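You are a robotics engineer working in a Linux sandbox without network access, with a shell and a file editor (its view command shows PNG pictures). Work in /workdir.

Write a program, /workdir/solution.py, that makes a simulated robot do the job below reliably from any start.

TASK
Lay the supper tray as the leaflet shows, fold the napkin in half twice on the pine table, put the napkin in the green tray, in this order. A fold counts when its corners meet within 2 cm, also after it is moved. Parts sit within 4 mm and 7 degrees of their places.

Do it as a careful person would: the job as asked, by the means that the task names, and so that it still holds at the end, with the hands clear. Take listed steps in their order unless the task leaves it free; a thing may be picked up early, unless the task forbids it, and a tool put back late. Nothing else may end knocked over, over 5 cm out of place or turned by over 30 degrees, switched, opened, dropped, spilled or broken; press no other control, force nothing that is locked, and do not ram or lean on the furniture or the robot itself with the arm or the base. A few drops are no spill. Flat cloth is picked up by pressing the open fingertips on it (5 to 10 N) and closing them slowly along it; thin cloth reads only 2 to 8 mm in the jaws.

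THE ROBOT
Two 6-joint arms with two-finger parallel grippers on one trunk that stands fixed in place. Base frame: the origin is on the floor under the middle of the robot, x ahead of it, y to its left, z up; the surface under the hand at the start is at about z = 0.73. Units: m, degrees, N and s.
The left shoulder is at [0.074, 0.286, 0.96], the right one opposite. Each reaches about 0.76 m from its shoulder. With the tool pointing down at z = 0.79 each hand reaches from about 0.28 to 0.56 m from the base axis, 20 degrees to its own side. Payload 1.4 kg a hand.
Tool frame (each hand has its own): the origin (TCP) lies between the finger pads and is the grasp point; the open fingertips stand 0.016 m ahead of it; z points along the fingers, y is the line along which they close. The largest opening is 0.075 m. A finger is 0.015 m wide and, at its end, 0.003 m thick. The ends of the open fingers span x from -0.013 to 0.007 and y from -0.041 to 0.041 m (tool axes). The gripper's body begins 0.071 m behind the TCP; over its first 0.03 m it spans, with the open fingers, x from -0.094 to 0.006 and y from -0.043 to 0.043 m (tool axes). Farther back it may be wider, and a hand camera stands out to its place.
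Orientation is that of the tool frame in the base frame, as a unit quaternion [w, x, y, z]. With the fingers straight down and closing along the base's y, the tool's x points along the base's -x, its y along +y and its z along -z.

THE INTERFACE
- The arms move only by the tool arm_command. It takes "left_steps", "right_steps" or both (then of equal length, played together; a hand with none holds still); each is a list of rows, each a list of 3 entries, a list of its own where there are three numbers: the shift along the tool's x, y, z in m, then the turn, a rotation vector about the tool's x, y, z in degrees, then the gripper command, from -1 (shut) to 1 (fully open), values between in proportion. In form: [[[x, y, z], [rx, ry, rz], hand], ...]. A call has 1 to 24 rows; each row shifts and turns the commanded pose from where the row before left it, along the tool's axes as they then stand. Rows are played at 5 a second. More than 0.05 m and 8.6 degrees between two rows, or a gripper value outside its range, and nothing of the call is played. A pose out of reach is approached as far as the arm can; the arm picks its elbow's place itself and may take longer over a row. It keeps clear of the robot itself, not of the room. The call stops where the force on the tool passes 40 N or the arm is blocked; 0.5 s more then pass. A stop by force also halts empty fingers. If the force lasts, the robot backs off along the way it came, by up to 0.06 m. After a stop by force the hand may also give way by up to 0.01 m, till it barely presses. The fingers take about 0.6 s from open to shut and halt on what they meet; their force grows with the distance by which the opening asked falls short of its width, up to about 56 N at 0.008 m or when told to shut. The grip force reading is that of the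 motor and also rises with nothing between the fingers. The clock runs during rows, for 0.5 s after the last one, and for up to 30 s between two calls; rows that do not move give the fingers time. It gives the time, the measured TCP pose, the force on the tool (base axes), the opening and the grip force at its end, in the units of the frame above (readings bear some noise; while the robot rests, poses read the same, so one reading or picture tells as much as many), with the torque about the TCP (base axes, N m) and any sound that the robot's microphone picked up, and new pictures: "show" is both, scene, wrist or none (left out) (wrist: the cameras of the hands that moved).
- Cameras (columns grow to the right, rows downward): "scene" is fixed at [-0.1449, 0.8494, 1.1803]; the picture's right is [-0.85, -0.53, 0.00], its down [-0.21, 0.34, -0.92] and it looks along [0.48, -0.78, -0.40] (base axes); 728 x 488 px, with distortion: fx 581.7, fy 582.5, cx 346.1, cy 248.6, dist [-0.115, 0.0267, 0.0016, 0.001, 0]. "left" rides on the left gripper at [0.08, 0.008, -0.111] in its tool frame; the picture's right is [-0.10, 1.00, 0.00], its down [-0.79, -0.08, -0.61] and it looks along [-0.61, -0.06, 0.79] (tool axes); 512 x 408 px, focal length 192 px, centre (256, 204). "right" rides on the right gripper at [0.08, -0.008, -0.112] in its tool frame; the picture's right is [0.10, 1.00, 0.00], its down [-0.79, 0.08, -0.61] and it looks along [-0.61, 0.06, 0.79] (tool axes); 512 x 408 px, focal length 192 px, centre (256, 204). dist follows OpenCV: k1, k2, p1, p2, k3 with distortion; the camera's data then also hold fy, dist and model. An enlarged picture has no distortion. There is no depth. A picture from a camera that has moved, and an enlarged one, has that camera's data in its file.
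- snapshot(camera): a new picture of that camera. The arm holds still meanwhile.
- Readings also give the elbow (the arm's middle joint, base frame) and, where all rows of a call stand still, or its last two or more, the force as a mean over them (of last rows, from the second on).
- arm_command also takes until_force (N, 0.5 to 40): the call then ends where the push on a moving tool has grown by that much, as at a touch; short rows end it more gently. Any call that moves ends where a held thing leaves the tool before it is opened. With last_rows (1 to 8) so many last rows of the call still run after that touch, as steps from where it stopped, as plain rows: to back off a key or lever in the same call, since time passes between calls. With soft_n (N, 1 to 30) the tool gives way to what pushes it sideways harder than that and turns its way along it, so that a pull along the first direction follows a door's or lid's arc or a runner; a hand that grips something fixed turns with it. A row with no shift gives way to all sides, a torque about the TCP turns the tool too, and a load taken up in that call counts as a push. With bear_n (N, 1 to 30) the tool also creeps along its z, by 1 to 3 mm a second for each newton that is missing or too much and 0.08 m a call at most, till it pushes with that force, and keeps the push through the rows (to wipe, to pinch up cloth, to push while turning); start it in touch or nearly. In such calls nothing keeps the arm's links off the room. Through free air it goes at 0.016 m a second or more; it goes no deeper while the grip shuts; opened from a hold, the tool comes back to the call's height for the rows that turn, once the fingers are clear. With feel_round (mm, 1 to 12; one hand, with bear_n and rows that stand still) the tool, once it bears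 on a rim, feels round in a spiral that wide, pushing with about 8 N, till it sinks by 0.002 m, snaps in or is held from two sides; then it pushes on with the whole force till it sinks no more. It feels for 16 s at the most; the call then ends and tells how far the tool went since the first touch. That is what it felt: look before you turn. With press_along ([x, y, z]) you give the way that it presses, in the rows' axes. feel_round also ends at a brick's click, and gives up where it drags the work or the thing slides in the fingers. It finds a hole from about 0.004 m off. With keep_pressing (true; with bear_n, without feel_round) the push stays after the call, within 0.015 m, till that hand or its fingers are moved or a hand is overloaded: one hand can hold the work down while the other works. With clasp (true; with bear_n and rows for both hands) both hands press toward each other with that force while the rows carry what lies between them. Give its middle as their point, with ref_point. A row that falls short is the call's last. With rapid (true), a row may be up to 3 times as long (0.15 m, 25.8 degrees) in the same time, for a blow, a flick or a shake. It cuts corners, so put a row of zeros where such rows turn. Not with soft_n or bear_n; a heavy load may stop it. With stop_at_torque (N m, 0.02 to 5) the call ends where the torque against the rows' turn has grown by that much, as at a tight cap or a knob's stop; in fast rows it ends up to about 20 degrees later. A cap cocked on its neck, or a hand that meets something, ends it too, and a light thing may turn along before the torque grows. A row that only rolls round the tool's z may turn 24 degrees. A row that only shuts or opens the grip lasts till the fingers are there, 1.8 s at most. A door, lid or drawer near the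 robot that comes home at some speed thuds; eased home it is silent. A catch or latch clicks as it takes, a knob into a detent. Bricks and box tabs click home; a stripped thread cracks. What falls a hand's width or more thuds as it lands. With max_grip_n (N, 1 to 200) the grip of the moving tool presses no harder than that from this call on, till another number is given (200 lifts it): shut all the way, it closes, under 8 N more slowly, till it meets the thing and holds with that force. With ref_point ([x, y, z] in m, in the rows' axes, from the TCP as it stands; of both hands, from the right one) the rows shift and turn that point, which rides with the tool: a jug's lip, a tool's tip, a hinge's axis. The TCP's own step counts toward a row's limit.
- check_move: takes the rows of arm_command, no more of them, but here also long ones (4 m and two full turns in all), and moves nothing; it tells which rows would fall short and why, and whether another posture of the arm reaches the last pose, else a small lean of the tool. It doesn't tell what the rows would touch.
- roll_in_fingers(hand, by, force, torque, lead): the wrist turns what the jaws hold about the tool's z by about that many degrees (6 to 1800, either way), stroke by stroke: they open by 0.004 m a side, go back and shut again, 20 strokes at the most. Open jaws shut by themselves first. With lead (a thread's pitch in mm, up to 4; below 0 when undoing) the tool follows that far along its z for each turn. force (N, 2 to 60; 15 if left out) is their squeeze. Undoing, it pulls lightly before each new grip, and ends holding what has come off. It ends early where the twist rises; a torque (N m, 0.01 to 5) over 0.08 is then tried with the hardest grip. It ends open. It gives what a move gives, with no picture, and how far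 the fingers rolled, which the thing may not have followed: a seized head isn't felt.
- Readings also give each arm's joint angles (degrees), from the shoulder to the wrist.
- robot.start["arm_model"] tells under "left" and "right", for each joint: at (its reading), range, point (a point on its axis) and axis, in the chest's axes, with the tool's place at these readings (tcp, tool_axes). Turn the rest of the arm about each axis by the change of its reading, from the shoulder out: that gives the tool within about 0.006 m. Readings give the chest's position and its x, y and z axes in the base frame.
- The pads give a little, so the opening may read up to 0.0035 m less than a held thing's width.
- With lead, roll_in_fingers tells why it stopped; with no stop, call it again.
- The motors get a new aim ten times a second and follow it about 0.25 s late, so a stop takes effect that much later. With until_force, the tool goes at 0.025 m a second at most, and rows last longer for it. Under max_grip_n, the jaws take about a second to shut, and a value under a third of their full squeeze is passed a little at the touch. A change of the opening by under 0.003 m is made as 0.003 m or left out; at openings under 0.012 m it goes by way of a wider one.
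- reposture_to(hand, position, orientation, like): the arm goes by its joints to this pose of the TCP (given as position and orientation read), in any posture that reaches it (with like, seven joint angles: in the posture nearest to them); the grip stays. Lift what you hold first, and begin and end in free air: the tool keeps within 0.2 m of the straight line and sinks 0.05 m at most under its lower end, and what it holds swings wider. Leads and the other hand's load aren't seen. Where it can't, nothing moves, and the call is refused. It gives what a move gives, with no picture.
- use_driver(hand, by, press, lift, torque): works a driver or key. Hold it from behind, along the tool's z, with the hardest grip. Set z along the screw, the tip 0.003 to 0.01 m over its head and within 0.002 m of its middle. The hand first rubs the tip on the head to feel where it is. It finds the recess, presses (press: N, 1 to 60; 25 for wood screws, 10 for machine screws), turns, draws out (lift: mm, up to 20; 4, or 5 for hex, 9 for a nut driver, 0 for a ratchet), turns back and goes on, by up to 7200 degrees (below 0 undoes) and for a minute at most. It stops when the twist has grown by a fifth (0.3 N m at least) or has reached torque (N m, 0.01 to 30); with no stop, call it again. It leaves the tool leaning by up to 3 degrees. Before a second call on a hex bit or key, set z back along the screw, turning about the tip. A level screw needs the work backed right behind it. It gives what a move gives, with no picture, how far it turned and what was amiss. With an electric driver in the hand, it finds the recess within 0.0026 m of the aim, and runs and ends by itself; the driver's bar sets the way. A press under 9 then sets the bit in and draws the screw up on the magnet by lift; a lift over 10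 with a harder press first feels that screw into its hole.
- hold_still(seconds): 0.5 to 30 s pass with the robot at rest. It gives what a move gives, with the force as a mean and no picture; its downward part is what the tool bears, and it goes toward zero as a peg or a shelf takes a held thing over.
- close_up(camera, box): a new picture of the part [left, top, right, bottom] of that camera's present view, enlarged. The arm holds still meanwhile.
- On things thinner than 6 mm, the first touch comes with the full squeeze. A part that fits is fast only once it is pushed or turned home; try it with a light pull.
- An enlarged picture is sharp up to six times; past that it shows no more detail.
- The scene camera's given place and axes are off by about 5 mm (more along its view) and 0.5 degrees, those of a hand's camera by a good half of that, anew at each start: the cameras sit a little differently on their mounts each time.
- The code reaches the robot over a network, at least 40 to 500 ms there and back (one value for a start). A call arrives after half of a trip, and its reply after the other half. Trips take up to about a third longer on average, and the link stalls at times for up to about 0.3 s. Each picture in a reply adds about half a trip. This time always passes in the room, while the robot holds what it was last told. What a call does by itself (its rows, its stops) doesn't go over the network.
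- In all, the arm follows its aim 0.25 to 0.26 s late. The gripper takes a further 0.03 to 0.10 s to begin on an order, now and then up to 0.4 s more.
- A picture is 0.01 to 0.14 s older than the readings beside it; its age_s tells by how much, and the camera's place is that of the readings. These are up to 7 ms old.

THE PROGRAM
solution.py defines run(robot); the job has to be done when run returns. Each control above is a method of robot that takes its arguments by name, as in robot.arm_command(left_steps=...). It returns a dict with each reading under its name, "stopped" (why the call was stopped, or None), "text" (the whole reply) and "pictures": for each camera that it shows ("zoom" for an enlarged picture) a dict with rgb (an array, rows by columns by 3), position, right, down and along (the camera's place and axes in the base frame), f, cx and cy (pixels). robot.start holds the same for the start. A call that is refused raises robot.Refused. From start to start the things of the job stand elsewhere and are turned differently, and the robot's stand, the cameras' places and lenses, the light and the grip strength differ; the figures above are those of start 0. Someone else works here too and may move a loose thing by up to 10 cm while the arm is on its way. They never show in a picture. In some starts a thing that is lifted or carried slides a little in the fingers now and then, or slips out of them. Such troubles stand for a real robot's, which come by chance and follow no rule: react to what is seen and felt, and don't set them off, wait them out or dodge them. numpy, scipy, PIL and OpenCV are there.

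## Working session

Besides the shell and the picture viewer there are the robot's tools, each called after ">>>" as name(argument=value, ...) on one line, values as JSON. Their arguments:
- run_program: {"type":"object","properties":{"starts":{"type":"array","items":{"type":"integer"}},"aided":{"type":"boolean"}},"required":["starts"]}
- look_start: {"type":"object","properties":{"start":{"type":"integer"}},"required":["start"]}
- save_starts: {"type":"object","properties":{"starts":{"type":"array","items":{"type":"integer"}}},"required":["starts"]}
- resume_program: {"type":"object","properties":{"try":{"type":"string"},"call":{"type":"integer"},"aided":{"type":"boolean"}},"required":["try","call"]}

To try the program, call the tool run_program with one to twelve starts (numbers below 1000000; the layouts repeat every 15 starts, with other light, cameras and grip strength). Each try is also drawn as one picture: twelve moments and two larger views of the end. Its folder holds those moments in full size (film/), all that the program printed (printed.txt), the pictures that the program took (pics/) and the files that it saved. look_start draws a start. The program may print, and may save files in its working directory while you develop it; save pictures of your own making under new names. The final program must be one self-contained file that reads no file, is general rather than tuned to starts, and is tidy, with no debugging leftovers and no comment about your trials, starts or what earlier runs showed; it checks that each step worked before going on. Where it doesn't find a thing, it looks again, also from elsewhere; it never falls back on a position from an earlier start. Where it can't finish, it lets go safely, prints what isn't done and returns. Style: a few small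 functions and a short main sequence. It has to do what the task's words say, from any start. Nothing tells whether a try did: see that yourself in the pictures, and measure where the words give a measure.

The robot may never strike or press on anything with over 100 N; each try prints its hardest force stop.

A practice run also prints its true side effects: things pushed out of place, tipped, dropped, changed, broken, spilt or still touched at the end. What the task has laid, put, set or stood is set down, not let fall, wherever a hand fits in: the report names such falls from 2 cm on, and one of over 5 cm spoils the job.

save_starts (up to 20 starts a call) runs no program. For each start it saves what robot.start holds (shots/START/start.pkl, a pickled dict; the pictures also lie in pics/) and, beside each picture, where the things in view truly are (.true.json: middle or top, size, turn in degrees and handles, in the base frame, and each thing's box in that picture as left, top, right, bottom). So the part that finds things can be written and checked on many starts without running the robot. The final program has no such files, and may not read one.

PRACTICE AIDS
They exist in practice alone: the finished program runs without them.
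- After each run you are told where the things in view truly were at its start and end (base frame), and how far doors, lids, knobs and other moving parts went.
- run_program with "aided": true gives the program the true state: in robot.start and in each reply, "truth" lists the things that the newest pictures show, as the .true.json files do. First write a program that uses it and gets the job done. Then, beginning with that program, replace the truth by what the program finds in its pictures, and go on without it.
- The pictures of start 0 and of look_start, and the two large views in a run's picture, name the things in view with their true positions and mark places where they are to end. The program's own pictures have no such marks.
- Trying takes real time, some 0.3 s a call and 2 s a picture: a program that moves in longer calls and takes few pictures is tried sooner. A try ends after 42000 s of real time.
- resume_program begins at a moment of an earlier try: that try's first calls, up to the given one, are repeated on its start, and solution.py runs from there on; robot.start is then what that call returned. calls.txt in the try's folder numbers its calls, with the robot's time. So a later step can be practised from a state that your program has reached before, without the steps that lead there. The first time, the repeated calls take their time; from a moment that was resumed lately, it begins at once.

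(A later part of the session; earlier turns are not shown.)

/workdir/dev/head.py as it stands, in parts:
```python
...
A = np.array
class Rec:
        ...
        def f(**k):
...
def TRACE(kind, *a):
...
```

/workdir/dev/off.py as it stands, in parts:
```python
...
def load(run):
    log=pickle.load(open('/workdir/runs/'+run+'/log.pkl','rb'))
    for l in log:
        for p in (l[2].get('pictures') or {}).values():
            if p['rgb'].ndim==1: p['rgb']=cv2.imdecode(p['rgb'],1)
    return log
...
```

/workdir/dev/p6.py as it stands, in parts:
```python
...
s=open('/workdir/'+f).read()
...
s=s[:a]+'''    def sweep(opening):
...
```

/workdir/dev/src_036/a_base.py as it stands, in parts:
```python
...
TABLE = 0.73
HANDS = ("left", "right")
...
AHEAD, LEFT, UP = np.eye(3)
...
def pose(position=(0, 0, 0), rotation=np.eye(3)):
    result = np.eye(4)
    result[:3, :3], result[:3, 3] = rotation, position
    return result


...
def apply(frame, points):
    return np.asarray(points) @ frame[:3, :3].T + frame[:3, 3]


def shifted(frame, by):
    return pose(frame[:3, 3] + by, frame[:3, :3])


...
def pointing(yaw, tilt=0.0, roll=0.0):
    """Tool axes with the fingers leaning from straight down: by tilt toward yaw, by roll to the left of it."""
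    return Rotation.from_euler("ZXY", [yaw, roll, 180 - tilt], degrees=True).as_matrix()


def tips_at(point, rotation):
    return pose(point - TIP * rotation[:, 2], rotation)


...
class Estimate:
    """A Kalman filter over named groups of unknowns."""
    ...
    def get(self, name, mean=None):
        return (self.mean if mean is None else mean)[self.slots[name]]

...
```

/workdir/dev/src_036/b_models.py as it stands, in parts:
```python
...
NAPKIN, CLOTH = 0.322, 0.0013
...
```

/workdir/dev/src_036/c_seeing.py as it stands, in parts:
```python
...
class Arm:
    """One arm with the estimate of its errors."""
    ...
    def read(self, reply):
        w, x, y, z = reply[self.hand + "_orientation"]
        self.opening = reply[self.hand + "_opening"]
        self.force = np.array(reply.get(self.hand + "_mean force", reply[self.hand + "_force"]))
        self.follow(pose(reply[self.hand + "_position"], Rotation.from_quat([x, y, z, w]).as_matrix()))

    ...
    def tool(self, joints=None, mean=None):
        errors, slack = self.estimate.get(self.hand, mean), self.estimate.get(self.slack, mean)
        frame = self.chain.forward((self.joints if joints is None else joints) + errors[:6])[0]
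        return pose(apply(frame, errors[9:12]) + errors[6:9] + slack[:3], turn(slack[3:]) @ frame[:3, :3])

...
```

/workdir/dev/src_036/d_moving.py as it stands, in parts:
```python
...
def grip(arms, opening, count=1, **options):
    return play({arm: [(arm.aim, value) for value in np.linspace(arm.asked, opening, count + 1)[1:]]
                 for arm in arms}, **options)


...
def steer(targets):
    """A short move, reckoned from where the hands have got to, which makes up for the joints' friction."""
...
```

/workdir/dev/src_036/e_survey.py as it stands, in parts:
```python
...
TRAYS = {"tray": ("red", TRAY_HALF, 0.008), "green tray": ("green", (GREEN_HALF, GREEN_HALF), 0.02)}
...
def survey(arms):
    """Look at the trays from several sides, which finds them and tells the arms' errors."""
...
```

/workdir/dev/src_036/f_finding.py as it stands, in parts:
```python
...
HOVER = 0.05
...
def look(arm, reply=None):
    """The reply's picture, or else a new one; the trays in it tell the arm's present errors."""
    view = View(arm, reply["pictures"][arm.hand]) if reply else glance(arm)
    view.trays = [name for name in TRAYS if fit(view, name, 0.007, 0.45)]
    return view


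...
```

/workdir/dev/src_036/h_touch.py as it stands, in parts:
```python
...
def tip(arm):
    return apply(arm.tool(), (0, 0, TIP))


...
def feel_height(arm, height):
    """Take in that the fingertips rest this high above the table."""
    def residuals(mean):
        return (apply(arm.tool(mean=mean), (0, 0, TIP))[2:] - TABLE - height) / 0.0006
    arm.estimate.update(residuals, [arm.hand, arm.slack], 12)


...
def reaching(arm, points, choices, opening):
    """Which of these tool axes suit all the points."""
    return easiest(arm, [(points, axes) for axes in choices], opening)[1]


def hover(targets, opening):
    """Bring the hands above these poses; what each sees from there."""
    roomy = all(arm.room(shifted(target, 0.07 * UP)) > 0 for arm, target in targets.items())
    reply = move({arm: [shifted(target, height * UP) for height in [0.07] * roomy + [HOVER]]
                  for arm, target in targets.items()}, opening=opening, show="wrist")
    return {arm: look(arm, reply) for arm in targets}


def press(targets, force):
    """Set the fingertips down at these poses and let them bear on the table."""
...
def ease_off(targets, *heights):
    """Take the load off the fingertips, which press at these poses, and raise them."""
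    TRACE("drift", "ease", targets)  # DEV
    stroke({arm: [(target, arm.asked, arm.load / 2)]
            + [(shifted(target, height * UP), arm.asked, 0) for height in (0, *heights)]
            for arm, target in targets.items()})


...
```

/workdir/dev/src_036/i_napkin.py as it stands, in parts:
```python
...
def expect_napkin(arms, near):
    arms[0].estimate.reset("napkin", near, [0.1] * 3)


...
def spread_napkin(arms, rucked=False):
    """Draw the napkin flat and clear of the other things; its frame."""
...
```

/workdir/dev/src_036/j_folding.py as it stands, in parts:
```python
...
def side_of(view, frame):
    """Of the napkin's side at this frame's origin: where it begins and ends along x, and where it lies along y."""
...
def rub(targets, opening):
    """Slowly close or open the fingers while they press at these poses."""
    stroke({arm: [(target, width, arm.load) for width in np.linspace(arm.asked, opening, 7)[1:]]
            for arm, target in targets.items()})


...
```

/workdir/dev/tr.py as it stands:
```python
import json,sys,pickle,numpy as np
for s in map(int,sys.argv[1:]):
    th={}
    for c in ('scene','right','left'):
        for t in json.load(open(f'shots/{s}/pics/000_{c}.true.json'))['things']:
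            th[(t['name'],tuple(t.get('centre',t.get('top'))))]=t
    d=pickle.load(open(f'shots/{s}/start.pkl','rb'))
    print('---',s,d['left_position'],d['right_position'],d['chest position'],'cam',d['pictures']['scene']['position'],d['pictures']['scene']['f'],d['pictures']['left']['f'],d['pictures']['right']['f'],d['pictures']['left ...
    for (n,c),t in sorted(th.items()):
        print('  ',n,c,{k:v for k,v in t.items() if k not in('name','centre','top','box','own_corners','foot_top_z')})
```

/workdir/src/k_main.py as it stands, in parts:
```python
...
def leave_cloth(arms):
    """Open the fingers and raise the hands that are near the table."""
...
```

View /workdir/dev/m1.jpg

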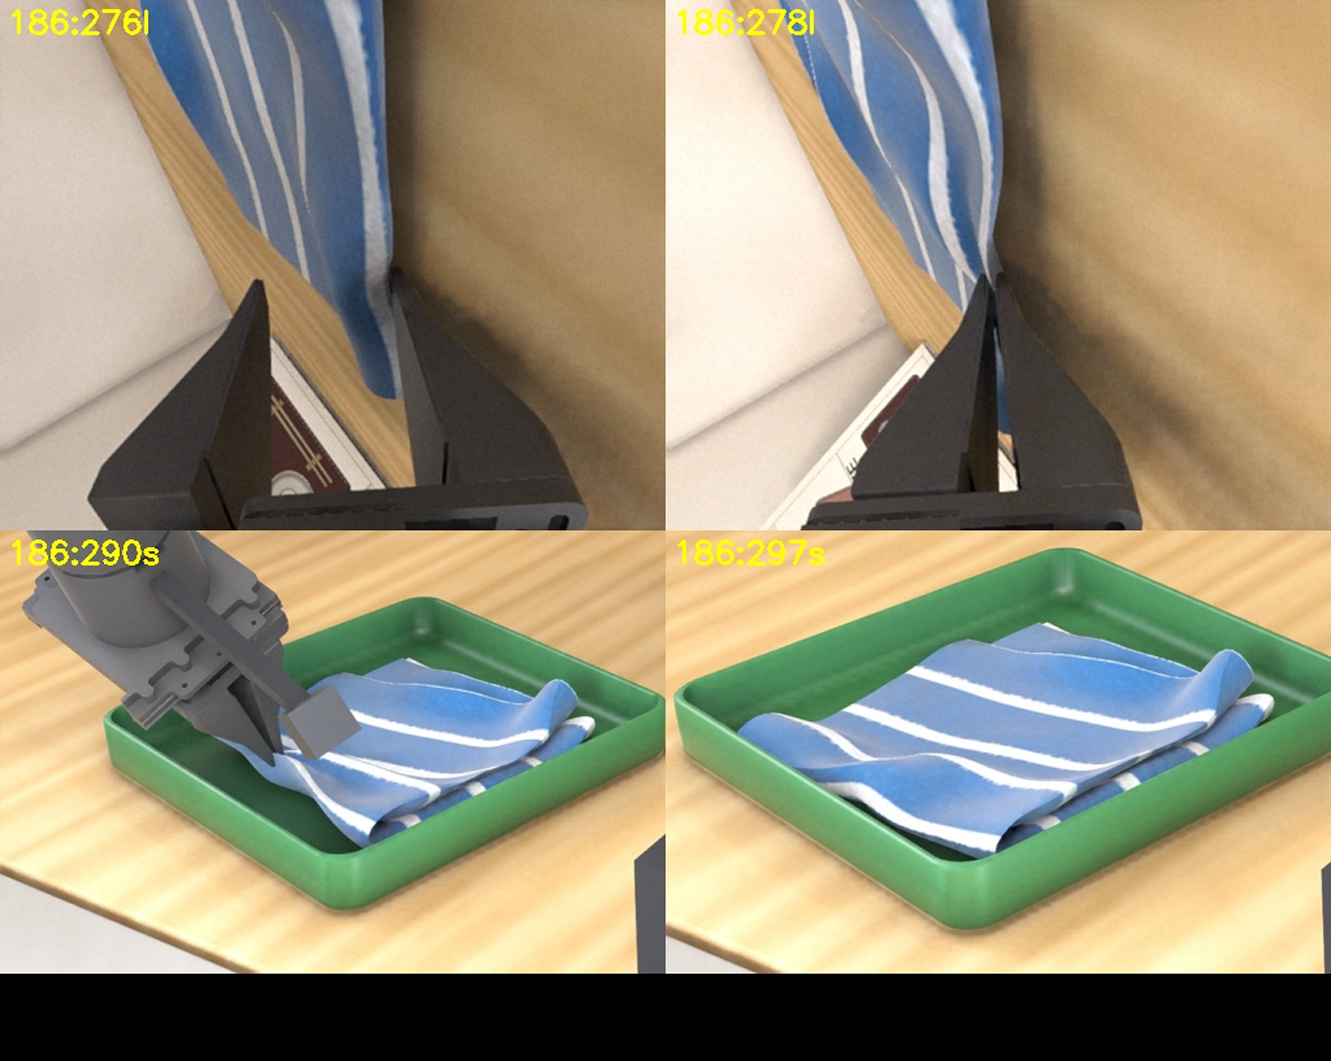

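```bash
cd /workdir/dev; cat > t80.py <<'E'
import pickle,re,glob,numpy as np
for d in sorted(glob.glob('/workdir/runs/036_start*')):
    log=pickle.load(open(d+'/log.pkl','rb')); t=0
    for i,(n,k,r,st) in enumerate(log):
        if 't' not in r: continue
        if n=='arm_command':
            S={h:k[h+'_steps'] for h in('left','right') if h+'_steps' in k}; s=list(S.values())[0]
            still=all(np.abs(x[0]).max()<1e-6 and np.abs(x[1]).max()<1e-4 for x in s)
            if still and log[i-1][0]=='arm_command' or still and r['t']-t>4:
                if r['t']-t>3.2: print(d[-3:],i,'%.1f'%(r['t']-t),log[i-1][0],[round((x[2]+1)*37.5,1) for x in s],{h:(round(prev[h+'_opening']*1e3,1),round(r[h+'_opening']*1e3,1)) for h in S},k.get('max_grip_n'), [x for x in r if x not in('t','text','truth','pictures','stopped') and not x.startswith(('left','right','chest'))])
        t=r['t']; prev=r if 'left_opening' in r else prev
E
python3 t80.py | head -60; grep -n -B2 -A2 "^226\b\| 226 " ../runs/036_start188/calls.txt | head; head -3 ../runs/036_start188/calls.txt
```

```text
180 125 4.7 close_up [46.5, 18.0] {'right': (75.0, 18.1)} None []
180 160 6.0 close_up [46.5, 18.0] {'right': (74.7, 17.9)} None []
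180 217 6.7 arm_command [16.5, 11.0, 5.5, 0.0] {'left': (23.2, 2.1), 'right': (22.2, 2.1)} None []
181 124 4.9 close_up [46.5, 18.0] {'right': (75.2, 18.0)} None []
181 159 6.4 close_up [46.5, 18.0] {'right': (75.2, 18.0)} None []
182 126 4.3 close_up [46.5, 18.0] {'right': (75.1, 18.0)} None ['head pan, tilt']
182 161 5.8 close_up [46.5, 18.0] {'right': (74.8, 20.1)} None ['head pan, tilt']
184 119 5.6 arm_command [0.0] {'left': (22.4, 4.2)} None []
184 137 5.6 arm_command [0.0] {'left': (20.5, 2.7)} None []
184 203 5.4 close_up [46.5, 18.0] {'right': (74.9, 17.5)} None []
184 277 6.6 arm_command [16.5, 11.0, 5.5, 0.0] {'right': (22.8, 8.0)} None []
185 114 6.5 close_up [46.5, 18.0] {'right': (74.6, 17.6)} None []
185 149 6.6 close_up [46.5, 18.0] {'right': (74.9, 17.9)} None []
186 134 4.3 close_up [46.5, 18.0] {'right': (75.0, 17.9)} None []
186 169 5.9 close_up [46.5, 18.0] {'right': (75.0, 17.9)} None []
187 154 5.4 close_up [46.5, 18.0] {'right': (74.5, 17.3)} None []
187 189 6.6 close_up [46.5, 18.0] {'right': (75.1, 17.7)} None []
188 13 4.5 close_up [52.5, 30.0] {'right': (75.0, 30.0)} None []
188 121 5.4 close_up [46.5, 18.0] {'right': (74.5, 17.5)} None []
188 156 6.9 close_up [46.5, 18.0] {'right': (75.0, 18.0)} None []
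188 215 11.7 arm_command [16.5, 11.0, 5.5, 0.0] {'left': (21.5, 1.9), 'right': (21.1, 1.9)} None []
189 122 5.0 close_up [46.5, 18.0] {'right': (74.6, 17.5)} None []
189 157 6.4 close_up [46.5, 18.0] {'right': (74.9, 19.9)} None []
190 151 4.4 close_up [46.5, 18.0] {'right': (75.0, 18.0)} None []
190 186 6.0 close_up [46.5, 18.0] {'right': (74.9, 17.9)} None []
190 254 6.7 arm_command [16.5, 11.0, 5.5, 0.0] {'left': (20.4, 1.6), 'right': (20.4, 1.6)} None []
191 120 4.2 close_up [46.5, 18.0] {'right': (74.9, 17.8)} None []
191 155 5.7 close_up [46.5, 18.0] {'right': (74.9, 17.8)} None []
194 122 4.7 close_up [46.5, 18.0] {'right': (75.1, 18.0)} None []
194 158 6.3 close_up [46.5, 18.0] {'right': (75.1, 18.0)} None []
224-224 356.8 s arm_command
225-225 358.4 s arm_command
226:226 360.3 s arm_command
227-227 363.8 s arm_command
228-228 366.7 s arm_command
1 4.5 s arm_command
2 9.9 s arm_command
3 16.1 s arm_command
```

```bash
cd /workdir/dev; cat > t81.py <<'E'
import sys,glob,re,numpy as np
for run in sys.argv[1:]:
  for d in sorted(glob.glob('/workdir/runs/%s_start*'%run)):
    t=open(d+'/out.txt').read()
    if 'napkin FOLD2' not in t: continue
    a=t[t.index('napkin FOLD1'):t.index('napkin FOLD2')]
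    ends=[tuple(int(float(v)) for v in m.split()) for m in re.findall(r'NOTE ends \[(.*?)\]',a)]
    n=a.count('napkin scooped'); C={k:np.array(eval(re.findall(r'napkin %s (\[\[.*\]\])'%k,t)[-1]))*1e3 for k in('FOLD1','scooped','down','FOLD2')}
    u=C['FOLD1'][1]-C['FOLD1'][0]+C['FOLD1'][2]-C['FOLD1'][3]; u/=np.linalg.norm(u); c=C['FOLD2']; s=C['scooped']; f=C['FOLD1']
    print(d[-3:],'scoop ends',[e[1] for e in ends[:n]],'roll',ends[n:],'gap',ends[-1][1]-ends[-1][0],'held',re.findall(r'HELD (.*)',a)[-1],'| c0 moved %d'%((s[0]-f[0])@u),'c0 after %d'%((c[0]-s[0])@u),'len %d %d'%((s[1]-s[0])@u,(s[2]-s[3])@u),'| c1-c0 %d c2-c3 %d'%((c[1]-c[0])@u,(c[2]-c[3])@u))
E
python3 t81.py 035 036
```

```text
165 scoop ends [3] roll [(11, 179)] gap 168 held [2.7] [7.2] | c0 moved 15 c0 after -2 len 318 317 | c1-c0 -7 c2-c3 -4
167 scoop ends [0] roll [(10, 180)] gap 170 held [2.5] [9.2] | c0 moved 11 c0 after -4 len 319 314 | c1-c0 -9 c2-c3 -2
168 scoop ends [-2] roll [(12, 182)] gap 170 held [2.8] [6.5] | c0 moved 13 c0 after -2 len 321 319 | c1-c0 -4 c2-c3 1
170 scoop ends [1] roll [(5, 181)] gap 176 held [2.2] [9.1] | c0 moved 10 c0 after -4 len 317 305 | c1-c0 0 c2-c3 -4
171 scoop ends [2] roll [(11, 186)] gap 175 held [2.7] [6.3] | c0 moved 7 c0 after -3 len 320 318 | c1-c0 -7 c2-c3 -2
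172 scoop ends [1] roll [(-1, 180)] gap 181 held [2.3] [6.8] | c0 moved 11 c0 after -10 len 320 310 | c1-c0 60 c2-c3 35
174 scoop ends [1] roll [(17, 189)] gap 172 held [2.4] [10.4] | c0 moved 22 c0 after -2 len 316 319 | c1-c0 -11 c2-c3 2
176 scoop ends [-2] roll [(10, 182)] gap 172 held [2.8] [7.0] | c0 moved 12 c0 after -1 len 283 320 | c1-c0 25 c2-c3 6
177 scoop ends [1] roll [(9, 183)] gap 174 held [2.2] [10.8] | c0 moved 14 c0 after -5 len 322 318 | c1-c0 -4 c2-c3 -2
178 scoop ends [-1] roll [(6, 181)] gap 175 held [2.6] [5.8] | c0 moved 10 c0 after -7 len 321 317 | c1-c0 -5 c2-c3 -6
180 scoop ends [0] roll [(10, 182)] gap 172 held [2.5] [8.7] | c0 moved 13 c0 after -4 len 320 317 | c1-c0 -6 c2-c3 -3
181 scoop ends [0] roll [(10, 180)] gap 170 held [2.4] [7.8] | c0 moved 11 c0 after -5 len 321 320 | c1-c0 -6 c2-c3 -2
182 scoop ends [2, -3] roll [(15, 186)] gap 171 held [2.0] [11.1] | c0 moved 18 c0 after -4 len 313 311 | c1-c0 -10 c2-c3 -7
184 scoop ends [7, 2] roll [(19, 185)] gap 166 held [2.3] [5.9] | c0 moved 24 c0 after -6 len 315 309 | c1-c0 -11 c2-c3 -7
185 scoop ends [1] roll [(10, 184)] gap 174 held [2.6] [5.5] | c0 moved 12 c0 after -2 len 322 319 | c1-c0 -6 c2-c3 -3
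186 scoop ends [1] roll [(11, 185)] gap 174 held [2.6] [10.3] | c0 moved 10 c0 after -3 len 320 320 | c1-c0 -1 c2-c3 3
187 scoop ends [0] roll [(8, 180)] gap 172 held [2.7] [6.8] | c0 moved 8 c0 after -2 len 322 318 | c1-c0 -4 c2-c3 3
189 scoop ends [0, 11] roll [(19, 188)] gap 169 held [2.4] [10.2] | c0 moved 23 c0 after -3 len 321 319 | c1-c0 -4 c2-c3 -1
190 scoop ends [12] roll [(8, 189)] gap 181 held [2.1] [8.0] | c0 moved 8 c0 after 0 len 317 301 | c1-c0 10 c2-c3 -11
191 scoop ends [0] roll [(9, 180)] gap 171 held [2.4] [6.9] | c0 moved 12 c0 after -4 len 322 320 | c1-c0 -2 c2-c3 1
```

```bash
cd /workdir/dev
cat > e23.py <<'E'

def corners_now(r):
    return A(r.T['napkin']['own_corners'])[:, 0] * 1e3
def pinch_test(r, arms, frame, line, narrow, height, tag):
    wide, force, inset = 0.053, 9, 0.016
    sides = {arm: frame @ pose((line, arm.side * NAPKIN / 2, 0)) for arm in arms}
    spots = {arm: apply(side, (0, -arm.side * inset, CLOTH)) for arm, side in sides.items()}
    axes = {arm: reaching(arm, [spot, spot + HOVER * UP], [frame[:3, :3] @ pointing(-arm.side * yaw, tilt) for yaw in (90, 82, 74) for tilt in range(5, 36, 5)], wide) for arm, spot in spots.items()}
    targets = {}; widths = {}
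    for arm, view in hover({arm: tips_at(spots[arm], axes[arm]) for arm in arms}, wide).items():
        near, far, edge = side_of(view, sides[arm]); widths[arm] = far - near
        x = far - (NAPKIN / 2 - line) + 0.0015 if tag != 'again' else far - (NAPKIN / 2 - line) + 0.006
        sides[arm] = sides[arm] @ pose((x, edge, 0))
        targets[arm] = tips_at(apply(sides[arm], (0, -arm.side * inset, CLOTH)), axes[arm])
    c0 = corners_now(r)
    press(targets, force)
    for arm in arms: feel_height(arm, CLOTH)
    rub(targets, narrow)
    c1 = corners_now(r)
    ease_off(targets, height / 2 + 0.001, height + 0.002)
    if max(abs(tip(arm)[2] - TABLE - height) for arm in arms) > 0.0015:
        steer({arm: shifted(arm.tool(), (TABLE + height - tip(arm)[2]) * UP) for arm in arms})
    c2 = corners_now(r); out = {}
    for arm in arms:
        TRACE('tips', arm); z0 = tip(arm); t0 = r.hold_still(seconds=0.5)['t']
        rep = grip([arm], 0.0, 3 if narrow > 0.02 else 2, show='wrist'); z1 = tip(arm); TRACE('tips', arm)
        try: far = side_of(look(arm, rep), pose(tip(arm) + arm.side * inset * frame[:3, 1], frame[:3, :3]))[1]
        except Failed: far = 0
        out[arm] = (rep['t'] - t0, (z0[2] - TABLE) * 1e3, (z1[2] - TABLE) * 1e3, (z1[0] - z0[0]) * 1e3, arm.opening * 1e3, (far - (NAPKIN / 2 - line)) * 1e3, widths[arm] * 1e3)
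    c3 = corners_now(r)
    for arm, (f, n) in zip(arms, ((1, 2), (0, 3))):
        print('PINCH', tag, round(narrow * 1e3), round(height * 1e3), arm.hand[0], round(line * 1e3), 'dt %.1f z %.1f %.1f dx %.1f o %.1f far %.0f w %.0f' % out[arm], '| far %d %d %d near %d %d %d' % (c1[f] - c0[f], c2[f] - c1[f], c3[f] - c2[f], c1[n] - c0[n], c2[n] - c1[n], c3[n] - c2[n]))
    grip(arms, 0.016)
    press(targets, force)
    rub(targets, 0.066)
    c4 = corners_now(r)
    ease_off(targets, 0.01, 0.03, HOVER)
    c5 = corners_now(r)
    print('FLAT', tag, *['%d %d' % (c4[f] - c4[n] - c0[f] + c0[n], c5[f] - c5[n] - c0[f] + c0[n]) for f, n in ((1, 2), (0, 3))])
def main(r):
    estimate = Estimate(); arms = [Arm(r, hand, estimate) for hand in HANDS]; r.arms = arms
    survey(arms)
    expect_napkin(arms, sum(estimate.get(name)[:3] for name in TRAYS) / 2 + 0.12 * AHEAD)
    frame = spread_napkin(arms)
    V = [(0.016, 0.006), (0.016, 0.01), (0.022, 0.01)]
    k = int(abs(r.start['pictures']['scene']['f']) * 1000) % 3
    for i, line in enumerate((-0.0604, 0, 0.0604)):
        try:
            pinch_test(r, arms, frame, line, *V[(i + k) % 3], 'new')
            if i == 1: pinch_test(r, arms, frame, line, *V[1], 'again')
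        except Failed as e:
            print('PINCH failed', e); leave_cloth(arms)
E
python3 build.py e23.py; python3 tr.py 0 | head -30
```

```text
1891 linesTraceback (most recent call last):
  File "/workdir/dev/tr.py", line 5, in <module>
    for t in json.load(open(f'shots/{s}/pics/000_{c}.true.json'))['things']:
                       ~~~~^^^^^^^^^^^^^^^^^^^^^^^^^^^^^^^^^^^^^
FileNotFoundError: [Errno 2] No such file or directory: 'shots/0/pics/000_scene.true.json'
```

>>> run_program(starts=[30,45,60,38,53,68,41,56,71,43,31,42], aided=true)

```text
start 30: the program ran to its end; ended at 173 s after 82 calls; force stops 0; side effects: none; picture: runs/037_start30/film.png
truly, at the start (base frame, m): rice bowl middle [0.555, -0.229, 0.757], turned 175.0 degrees; relish dish middle [0.62, -0.396, 0.743], turned 120.0 degrees; tea cup middle [0.498, -0.352, 0.759], turned 41.0 degrees; long chopstick middle [0.271, 0.068, 0.747], turned 75.0 degrees; long chopstick middle [0.308, 0.058, 0.747], turned 75.0 degrees; napkin middle [0.53, 0.02, 0.73], its own corners [[0.693, -0.151, 0.731], [0.698, 0.172, 0.731], [0.376, 0.184, 0.731], [0.37, -0.138, 0.731]], 100% lying open; pine table top [0.598, -0.01, 0.73], turned 90.0 degrees; basket top [0.486, 0.309, 0.735], turned -77.0 degrees; chopstick stand middle [0.29, 0.063, 0.736], turned -105.0 degrees; supper tray middle [0.333, -0.285, 0.742], turned -90.0 degrees; green tray middle [0.486, 0.309, 0.745], turned -77.0 degrees
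truly, at the end (base frame, m): rice bowl middle [0.555, -0.229, 0.757], turned 175.0 degrees; relish dish middle [0.62, -0.396, 0.743], turned 120.0 degrees; tea cup middle [0.498, -0.352, 0.759], turned 41.0 degrees; long chopstick middle [0.271, 0.068, 0.747], turned 75.0 degrees; long chopstick middle [0.308, 0.058, 0.747], turned 75.0 degrees; napkin middle [0.513, 0.027, 0.733], its own corners [[0.665, -0.13, 0.731], [0.629, 0.191, 0.732], [0.396, 0.185, 0.731], [0.38, -0.133, 0.731]], 85% lying open; pine table top [0.598, -0.01, 0.73], turned 90.0 degrees; basket top [0.486, 0.309, 0.735], turned -77.0 degrees; green tray middle [0.486, 0.309, 0.745], turned -77.0 degrees; supper tray leaflet middle [0.827, -0.09, 0.863], turned -89.0 degrees; chopstick stand middle [0.29, 0.063, 0.736], turned -105.0 degrees; supper tray middle [0.333, -0.285, 0.742], turned -90.0 degrees

start 45: the program ran to its end; ended at 176 s after 88 calls; force stops 0; side effects: none; picture: runs/037_start45/film.png
truly, at the start (base frame, m): rice bowl middle [0.555, -0.229, 0.757], turned 175.0 degrees; relish dish middle [0.62, -0.396, 0.743], turned 120.0 degrees; tea cup middle [0.498, -0.352, 0.759], turned 41.0 degrees; long chopstick middle [0.271, 0.068, 0.747], turned 75.0 degrees; long chopstick middle [0.308, 0.058, 0.747], turned 75.0 degrees; napkin middle [0.53, 0.02, 0.73], its own corners [[0.693, -0.151, 0.731], [0.698, 0.172, 0.731], [0.376, 0.184, 0.731], [0.37, -0.138, 0.731]], 100% lying open; pine table top [0.598, -0.01, 0.73], turned 90.0 degrees; basket top [0.486, 0.309, 0.735], turned -77.0 degrees; chopstick stand middle [0.29, 0.063, 0.736], turned -105.0 degrees; supper tray middle [0.333, -0.285, 0.742], turned -90.0 degrees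; green tray middle [0.486, 0.309, 0.745], turned -77.0 degrees
truly, at the end (base frame, m): rice bowl middle [0.554, -0.237, 0.757], turned 169.0 degrees; tea cup middle [0.498, -0.352, 0.759], turned 41.0 degrees; long chopstick middle [0.271, 0.068, 0.747], turned 75.0 degrees; long chopstick middle [0.308, 0.058, 0.747], turned 75.0 degrees; napkin middle [0.499, 0.0, 0.732], its own corners [[0.613, -0.193, 0.731], [0.658, 0.128, 0.731], [0.387, 0.181, 0.731], [0.356, -0.139, 0.731]], 89% lying open; pine table top [0.598, -0.01, 0.73], turned 90.0 degrees; basket top [0.486, 0.309, 0.735], turned -77.0 degrees; green tray middle [0.486, 0.309, 0.745], turned -77.0 degrees; supper tray middle [0.333, -0.285, 0.742], turned -90.0 degrees; chopstick stand middle [0.29, 0.063, 0.736], turned -105.0 degrees; supper tray leaflet middle [0.827, -0.09, 0.863], turned -89.0 degrees; lunch box leaflet middle [0.577, -0.225, 0.498], turned -90.0 degrees; mailer leaflet middle [0.577, 0.205, 0.498], turned -90.0 degrees

start 60: the program ran to its end; ended at 198 s after 81 calls; force stops 0; side effects: none; picture: runs/037_start60/film.png
truly, at the start (base frame, m): rice bowl middle [0.555, -0.229, 0.757], turned 175.0 degrees; relish dish middle [0.62, -0.396, 0.743], turned 120.0 degrees; tea cup middle [0.498, -0.352, 0.759], turned 41.0 degrees; long chopstick middle [0.271, 0.068, 0.747], turned 75.0 degrees; long chopstick middle [0.308, 0.058, 0.747], turned 75.0 degrees; napkin middle [0.53, 0.02, 0.73], its own corners [[0.693, -0.151, 0.731], [0.698, 0.172, 0.731], [0.376, 0.184, 0.731], [0.37, -0.138, 0.731]], 100% lying open; pine table top [0.598, -0.01, 0.73], turned 90.0 degrees; basket top [0.486, 0.309, 0.735], turned -77.0 degrees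; supper tray middle [0.333, -0.285, 0.742], turned -90.0 degrees; chopstick stand middle [0.29, 0.063, 0.736], turned -105.0 degrees; green tray middle [0.486, 0.309, 0.745], turned -77.0 degrees
truly, at the end (base frame, m): rice bowl middle [0.555, -0.229, 0.757], turned 175.0 degrees; relish dish middle [0.62, -0.396, 0.743], turned 120.0 degrees; tea cup middle [0.498, -0.352, 0.759], turned 41.0 degrees; long chopstick middle [0.271, 0.068, 0.747], turned 75.0 degrees; long chopstick middle [0.308, 0.058, 0.747], turned 75.0 degrees; napkin middle [0.512, 0.019, 0.732], its own corners [[0.651, -0.149, 0.731], [0.662, 0.174, 0.732], [0.371, 0.177, 0.731], [0.384, -0.143, 0.731]], 91% lying open; pine table top [0.598, -0.01, 0.73], turned 90.0 degrees; basket top [0.486, 0.309, 0.735], turned -77.0 degrees; green tray middle [0.486, 0.309, 0.745], turned -77.0 degrees; supper tray leaflet middle [0.827, -0.09, 0.863], turned -89.0 degrees; supper tray middle [0.333, -0.285, 0.742], turned -90.0 degrees; chopstick stand middle [0.29, 0.063, 0.736], turned -105.0 degrees

start 38: the program ran to its end; ended at 163 s after 86 calls; force stops 0; side effects: none; picture: runs/037_start38/film.png
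truly, at the start (base frame, m): rice bowl middle [0.533, -0.195, 0.757], turned -135.0 degrees; relish dish middle [0.445, -0.322, 0.743], turned 145.0 degrees; tea cup middle [0.55, -0.338, 0.759], turned -26.0 degrees; long chopstick middle [0.235, 0.055, 0.747], turned 88.0 degrees; long chopstick middle [0.273, 0.053, 0.747], turned 88.0 degrees; napkin middle [0.487, 0.024, 0.731], its own corners [[0.653, -0.145, 0.731], [0.654, 0.178, 0.731], [0.331, 0.186, 0.731], [0.33, -0.137, 0.731]], 100% lying open; pine table top [0.548, -0.01, 0.73], turned 90.0 degrees; basket top [0.354, 0.319, 0.735], turned -100.0 degrees; chopstick stand middle [0.254, 0.054, 0.736], turned -92.0 degrees; supper tray middle [0.283, -0.285, 0.742], turned -90.0 degrees; green tray middle [0.354, 0.319, 0.745], turned -100.0 degrees
truly, at the end (base frame, m): rice bowl middle [0.533, -0.195, 0.757], turned -135.0 degrees; relish dish middle [0.445, -0.322, 0.743], turned 145.0 degrees; long chopstick middle [0.235, 0.055, 0.747], turned 88.0 degrees; long chopstick middle [0.273, 0.053, 0.747], turned 88.0 degrees; napkin middle [0.44, 0.02, 0.732], its own corners [[0.604, -0.135, 0.731], [0.566, 0.186, 0.731], [0.303, 0.178, 0.731], [0.311, -0.145, 0.731]], 90% lying open; pine table top [0.548, -0.01, 0.73], turned 90.0 degrees; basket top [0.354, 0.319, 0.735], turned -100.0 degrees; green tray middle [0.354, 0.319, 0.745], turned -100.0 degrees; supper tray leaflet middle [0.761, -0.09, 0.863], turned -81.0 degrees; chopstick stand middle [0.254, 0.054, 0.736], turned -92.0 degrees; supper tray middle [0.283, -0.285, 0.742], turned -90.0 degrees

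start 53: the program ran to its end; ended at 166 s after 87 calls; force stops 0; side effects: none; picture: runs/037_start53/film.png
truly, at the start (base frame, m): rice bowl middle [0.533, -0.195, 0.757], turned -135.0 degrees; relish dish middle [0.445, -0.322, 0.743], turned 145.0 degrees; tea cup middle [0.55, -0.338, 0.759], turned -26.0 degrees; long chopstick middle [0.235, 0.055, 0.747], turned 88.0 degrees; long chopstick middle [0.273, 0.053, 0.747], turned 88.0 degrees; napkin middle [0.487, 0.024, 0.731], its own corners [[0.653, -0.145, 0.731], [0.654, 0.178, 0.731], [0.331, 0.186, 0.731], [0.33, -0.137, 0.731]], 100% lying open; pine table top [0.548, -0.01, 0.73], turned 90.0 degrees; basket top [0.354, 0.319, 0.735], turned -100.0 degrees; chopstick stand middle [0.254, 0.054, 0.736], turned -92.0 degrees; supper tray middle [0.283, -0.285, 0.742], turned -90.0 degrees; green tray middle [0.354, 0.319, 0.745], turned -100.0 degrees
truly, at the end (base frame, m): rice bowl middle [0.533, -0.195, 0.757], turned -135.0 degrees; relish dish middle [0.445, -0.322, 0.743], turned 145.0 degrees; tea cup middle [0.55, -0.338, 0.759], turned -26.0 degrees; long chopstick middle [0.235, 0.055, 0.747], turned 88.0 degrees; long chopstick middle [0.273, 0.053, 0.747], turned 88.0 degrees; napkin middle [0.445, 0.023, 0.733], its own corners [[0.624, -0.109, 0.731], [0.553, 0.198, 0.732], [0.291, 0.163, 0.731], [0.338, -0.147, 0.731]], 88% lying open; pine table top [0.548, -0.01, 0.73], turned 90.0 degrees; basket top [0.354, 0.319, 0.735], turned -100.0 degrees; green tray middle [0.354, 0.319, 0.745], turned -100.0 degrees; supper tray leaflet middle [0.761, -0.09, 0.863], turned -81.0 degrees; chopstick stand middle [0.254, 0.054, 0.736], turned -92.0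 degrees; supper tray middle [0.283, -0.285, 0.742], turned -90.0 degrees

start 68: the program ran to its end; ended at 232 s after 85 calls; force stops 0; side effects: none; picture: runs/037_start68/film.png
truly, at the start (base frame, m): rice bowl middle [0.533, -0.195, 0.757], turned -135.0 degrees; relish dish middle [0.445, -0.322, 0.743], turned 145.0 degrees; tea cup middle [0.55, -0.338, 0.759], turned -26.0 degrees; long chopstick middle [0.235, 0.055, 0.747], turned 88.0 degrees; long chopstick middle [0.273, 0.053, 0.747], turned 88.0 degrees; napkin middle [0.487, 0.024, 0.731], its own corners [[0.653, -0.145, 0.731], [0.654, 0.178, 0.731], [0.331, 0.186, 0.731], [0.33, -0.137, 0.731]], 100% lying open; pine table top [0.548, -0.01, 0.73], turned 90.0 degrees; basket top [0.354, 0.319, 0.735], turned -100.0 degrees; chopstick stand middle [0.254, 0.054, 0.736], turned -92.0 degrees; supper tray middle [0.283, -0.285, 0.742], turned -90.0 degrees; green tray middle [0.354, 0.319, 0.745], turned -100.0 degrees; supper tray leaflet middle [0.761, -0.09, 0.863], turned -81.0 degrees
truly, at the end (base frame, m): rice bowl middle [0.533, -0.195, 0.757], turned -135.0 degrees; relish dish middle [0.445, -0.322, 0.743], turned 145.0 degrees; long chopstick middle [0.235, 0.055, 0.747], turned 88.0 degrees; long chopstick middle [0.273, 0.053, 0.747], turned 88.0 degrees; napkin middle [0.453, 0.026, 0.733], its own corners [[0.582, -0.147, 0.731], [0.604, 0.168, 0.731], [0.328, 0.194, 0.731], [0.317, -0.128, 0.731]], 86% lying open; pine table top [0.548, -0.01, 0.73], turned 90.0 degrees; basket top [0.354, 0.319, 0.735], turned -100.0 degrees; green tray middle [0.354, 0.319, 0.745], turned -100.0 degrees; supper tray middle [0.283, -0.285, 0.742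], turned -90.0 degrees; supper tray leaflet middle [0.761, -0.09, 0.863], turned -81.0 degrees; chopstick stand middle [0.254, 0.054, 0.736], turned -92.0 degrees

start 41: the program ran to its end; ended at 186 s after 87 calls; force stops 0; side effects: none; picture: runs/037_start41/film.png
truly, at the start (base frame, m): rice bowl middle [0.57, -0.18, 0.757], turned -69.0 degrees; relish dish middle [0.514, -0.416, 0.743], turned 4.0 degrees; tea cup middle [0.516, -0.33, 0.759], turned -162.0 degrees; long chopstick middle [0.223, 0.01, 0.747], turned 101.0 degrees; long chopstick middle [0.26, 0.017, 0.747], turned 101.0 degrees; napkin middle [0.452, 0.048, 0.73], its own corners [[0.608, -0.129, 0.731], [0.627, 0.193, 0.731], [0.305, 0.218, 0.731], [0.286, -0.104, 0.731]], 100% lying open; pine table top [0.548, -0.01, 0.73], turned 90.0 degrees; basket top [0.296, 0.334, 0.735], turned -92.0 degrees; chopstick stand middle [0.242, 0.013, 0.736], turned -79.0 degrees; supper tray middle [0.283, -0.285, 0.742], turned -90.0 degrees; green tray middle [0.296, 0.334, 0.745], turned -92.0 degrees
truly, at the end (base frame, m): rice bowl middle [0.57, -0.18, 0.757], turned -69.0 degrees; relish dish middle [0.514, -0.416, 0.743], turned 4.0 degrees; tea cup middle [0.516, -0.33, 0.759], turned -162.0 degrees; long chopstick middle [0.223, 0.01, 0.747], turned 101.0 degrees; long chopstick middle [0.26, 0.017, 0.747], turned 101.0 degrees; napkin middle [0.452, 0.06, 0.732], its own corners [[0.609, -0.094, 0.731], [0.581, 0.221, 0.732], [0.336, 0.222, 0.731], [0.314, -0.096, 0.731]], 87% lying open; pine table top [0.548, -0.01, 0.73], turned 90.0 degrees; basket top [0.296, 0.334, 0.735], turned -92.0 degrees; green tray middle [0.296, 0.334, 0.745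], turned -92.0 degrees; chopstick stand middle [0.242, 0.013, 0.736], turned -79.0 degrees; supper tray leaflet middle [0.816, -0.092, 0.863], turned -92.0 degrees; supper tray middle [0.283, -0.285, 0.742], turned -90.0 degrees

start 56: the program ran to its end; ended at 176 s after 86 calls; force stops 0; side effects: none; picture: runs/037_start56/film.png
truly, at the start (base frame, m): rice bowl middle [0.57, -0.18, 0.757], turned -69.0 degrees; relish dish middle [0.514, -0.416, 0.743], turned 4.0 degrees; tea cup middle [0.516, -0.33, 0.759], turned -162.0 degrees; long chopstick middle [0.223, 0.01, 0.747], turned 101.0 degrees; long chopstick middle [0.26, 0.017, 0.747], turned 101.0 degrees; napkin middle [0.452, 0.048, 0.73], its own corners [[0.608, -0.129, 0.731], [0.627, 0.193, 0.731], [0.305, 0.218, 0.731], [0.286, -0.104, 0.731]], 100% lying open; pine table top [0.548, -0.01, 0.73], turned 90.0 degrees; basket top [0.296, 0.334, 0.735], turned -92.0 degrees; chopstick stand middle [0.242, 0.013, 0.736], turned -79.0 degrees; supper tray middle [0.283, -0.285, 0.742], turned -90.0 degrees; green tray middle [0.296, 0.334, 0.745], turned -92.0 degrees
truly, at the end (base frame, m): rice bowl middle [0.57, -0.18, 0.757], turned -69.0 degrees; relish dish middle [0.514, -0.416, 0.743], turned 4.0 degrees; tea cup middle [0.516, -0.33, 0.759], turned -162.0 degrees; long chopstick middle [0.223, 0.01, 0.747], turned 101.0 degrees; long chopstick middle [0.26, 0.017, 0.747], turned 101.0 degrees; napkin middle [0.432, 0.055, 0.732], its own corners [[0.591, -0.091, 0.731], [0.546, 0.227, 0.731], [0.294, 0.202, 0.731], [0.322, -0.118, 0.731]], 86% lying open; pine table top [0.548, -0.01, 0.73], turned 90.0 degrees; basket top [0.296, 0.334, 0.735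], turned -92.0 degrees; green tray middle [0.296, 0.334, 0.745], turned -92.0 degrees; chopstick stand middle [0.242, 0.013, 0.736], turned -79.0 degrees; supper tray leaflet middle [0.816, -0.092, 0.863], turned -92.0 degrees; supper tray middle [0.283, -0.285, 0.742], turned -90.0 degrees

start 71: the program ran to its end; ended at 173 s after 87 calls; force stops 0; side effects: none; picture: runs/037_start71/film.png
truly, at the start (base frame, m): rice bowl middle [0.57, -0.18, 0.757], turned -69.0 degrees; relish dish middle [0.514, -0.416, 0.743], turned 4.0 degrees; tea cup middle [0.516, -0.33, 0.759], turned -162.0 degrees; long chopstick middle [0.223, 0.01, 0.747], turned 101.0 degrees; long chopstick middle [0.26, 0.017, 0.747], turned 101.0 degrees; napkin middle [0.452, 0.048, 0.73], its own corners [[0.608, -0.129, 0.731], [0.627, 0.193, 0.731], [0.305, 0.218, 0.731], [0.286, -0.104, 0.731]], 100% lying open; pine table top [0.548, -0.01, 0.73], turned 90.0 degrees; basket top [0.296, 0.334, 0.735], turned -92.0 degrees; chopstick stand middle [0.242, 0.013, 0.736], turned -79.0 degrees; supper tray middle [0.283, -0.285, 0.742], turned -90.0 degrees; green tray middle [0.296, 0.334, 0.745], turned -92.0 degrees
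truly, at the end (base frame, m): rice bowl middle [0.57, -0.18, 0.757], turned -69.0 degrees; relish dish middle [0.514, -0.416, 0.743], turned 4.0 degrees; tea cup middle [0.516, -0.33, 0.759], turned -162.0 degrees; long chopstick middle [0.223, 0.01, 0.747], turned 101.0 degrees; long chopstick middle [0.26, 0.017, 0.747], turned 101.0 degrees; napkin middle [0.454, 0.048, 0.732], its own corners [[0.583, -0.133, 0.731], [0.613, 0.188, 0.732], [0.328, 0.218, 0.731], [0.312, -0.104, 0.731]], 91% lying open; pine table top [0.548, -0.01, 0.73], turned 90.0 degrees; basket top [0.296, 0.334, 0.735], turned -92.0 degrees; green tray middle [0.296, 0.334, 0.745], turned -92.0 degrees; chopstick stand middle [0.242, 0.013, 0.736], turned -79.0 degrees; supper tray middle [0.283, -0.285, 0.742], turned -90.0 degrees; supper tray leaflet middle [0.816, -0.092, 0.863], turned -92.0 degrees

start 43: the program ran to its end; ended at 185 s after 86 calls; force stops 0; side effects: none; picture: runs/037_start43/film.png
truly, at the start (base frame, m): rice bowl middle [0.527, -0.175, 0.757], turned 95.0 degrees; relish dish middle [0.569, -0.304, 0.743], turned 71.0 degrees; tea cup middle [0.519, -0.417, 0.759], turned -30.0 degrees; long chopstick middle [0.225, 0.083, 0.747], turned 114.0 degrees; long chopstick middle [0.26, 0.098, 0.747], turned 114.0 degrees; napkin middle [0.453, 0.034, 0.731], its own corners [[0.646, -0.102, 0.731], [0.589, 0.216, 0.731], [0.271, 0.164, 0.731], [0.328, -0.147, 0.741]], 100% lying open; pine table top [0.548, -0.01, 0.73], turned 90.0 degrees; basket top [0.353, 0.321, 0.735], turned -91.0 degrees; chopstick stand middle [0.242, 0.091, 0.736], turned -66.0 degrees; supper tray middle [0.283, -0.285, 0.742], turned -90.0 degrees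; green tray middle [0.353, 0.321, 0.745], turned -91.0 degrees
truly, at the end (base frame, m): rice bowl middle [0.521, -0.181, 0.757], turned 105.0 degrees; tea cup middle [0.519, -0.417, 0.759], turned -30.0 degrees; long chopstick middle [0.225, 0.083, 0.747], turned 114.0 degrees; long chopstick middle [0.26, 0.098, 0.747], turned 114.0 degrees; napkin middle [0.469, 0.031, 0.732], its own corners [[0.625, -0.124, 0.731], [0.598, 0.194, 0.732], [0.33, 0.188, 0.731], [0.335, -0.135, 0.731]], 90% lying open; pine table top [0.548, -0.01, 0.73], turned 90.0 degrees; basket top [0.353, 0.321, 0.735], turned -91.0 degrees; green tray middle [0.353, 0.321, 0.745], turned -91.0 degrees; supper tray leaflet middle [0.79, -0.188, 0.863], turned -101.0 degrees; chopstick stand middle [0.242, 0.091, 0.736], turned -66.0 degrees; supper tray middle [0.283, -0.285, 0.742], turned -90.0 degrees

start 31: the program ran to its end; ended at 182 s after 87 calls; force stops 0; side effects: none; picture: runs/037_start31/film.png
truly, at the start (base frame, m): rice bowl middle [0.477, -0.196, 0.757], turned 130.0 degrees; relish dish middle [0.606, -0.365, 0.743], turned -120.0 degrees; tea cup middle [0.466, -0.363, 0.759], turned 29.0 degrees; long chopstick middle [0.221, 0.05, 0.747], turned 74.0 degrees; long chopstick middle [0.257, 0.04, 0.747], turned 74.0 degrees; napkin middle [0.42, 0.042, 0.734], its own corners [[0.575, -0.134, 0.731], [0.593, 0.187, 0.731], [0.283, 0.211, 0.759], [0.253, -0.107, 0.731]], 100% lying open; pine table top [0.548, -0.01, 0.73], turned 90.0 degrees; basket top [0.294, 0.297, 0.735], turned -102.0 degrees; supper tray middle [0.283, -0.285, 0.742], turned -90.0 degrees; chopstick stand middle [0.239, 0.045, 0.736], turned -106.0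 degrees; green tray middle [0.294, 0.297, 0.745], turned -102.0 degrees
truly, at the end (base frame, m): rice bowl middle [0.474, -0.198, 0.757], turned 133.0 degrees; relish dish middle [0.606, -0.365, 0.743], turned -120.0 degrees; tea cup middle [0.466, -0.363, 0.759], turned 29.0 degrees; long chopstick middle [0.221, 0.05, 0.747], turned 74.0 degrees; long chopstick middle [0.257, 0.04, 0.747], turned 74.0 degrees; napkin middle [0.494, 0.005, 0.732], its own corners [[0.652, -0.147, 0.731], [0.619, 0.172, 0.731], [0.355, 0.156, 0.731], [0.375, -0.166, 0.731]], 88% lying open; pine table top [0.548, -0.01, 0.73], turned 90.0 degrees; basket top [0.294, 0.297, 0.735], turned -102.0 degrees; supper tray leaflet middle [0.806, -0.113, 0.863], turned -83.0 degrees; green tray middle [0.294, 0.297, 0.745], turned -102.0 degrees; supper tray middle [0.283, -0.285, 0.742], turned -90.0 degrees; chopstick stand middle [0.239, 0.045, 0.736], turned -106.0 degrees

start 42: the program ran to its end; ended at 133 s after 55 calls; force stops 0; side effects: none; picture: runs/037_start42/film.png
truly, at the start (base frame, m): rice bowl middle [0.494, -0.279, 0.757], turned 98.0 degrees; relish dish middle [0.625, -0.34, 0.743], turned -23.0 degrees; tea cup middle [0.429, -0.463, 0.759], turned -127.0 degrees; long chopstick middle [0.204, -0.093, 0.747], turned 101.0 degrees; long chopstick middle [0.241, -0.086, 0.747], turned 101.0 degrees; napkin middle [0.46, -0.045, 0.733], its own corners [[0.608, -0.227, 0.731], [0.638, 0.094, 0.731], [0.33, 0.125, 0.761], [0.288, -0.188, 0.731]], 100% lying open; pine table top [0.548, -0.11, 0.73], turned 90.0 degrees; basket top [0.413, 0.203, 0.735], turned -70.0 degrees; chopstick stand middle [0.222, -0.09, 0.736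], turned -79.0 degrees; supper tray middle [0.283, -0.385, 0.742], turned -90.0 degrees; green tray middle [0.413, 0.203, 0.745], turned -70.0 degrees
truly, at the end (base frame, m): rice bowl middle [0.44, -0.251, 0.766], turned 135.0 degrees; relish dish middle [0.625, -0.34, 0.743], turned -23.0 degrees; tea cup middle [0.429, -0.463, 0.759], turned -127.0 degrees; long chopstick middle [0.204, -0.093, 0.747], turned 101.0 degrees; long chopstick middle [0.241, -0.086, 0.747], turned 101.0 degrees; napkin middle [0.505, -0.085, 0.732], its own corners [[0.677, -0.229, 0.731], [0.62, 0.089, 0.731], [0.358, 0.061, 0.731], [0.385, -0.26, 0.731]], 90% lying open; pine table top [0.548, -0.11, 0.73], turned 90.0 degrees; basket top [0.413, 0.203, 0.735], turned -70.0 degrees; green tray middle [0.413, 0.203, 0.745], turned -70.0 degrees; supper tray leaflet middle [0.811, -0.219, 0.863], turned -85.0 degrees; supper tray middle [0.283, -0.385, 0.742], turned -90.0 degrees; chopstick stand middle [0.222, -0.09, 0.736], turned -79.0 degrees
```

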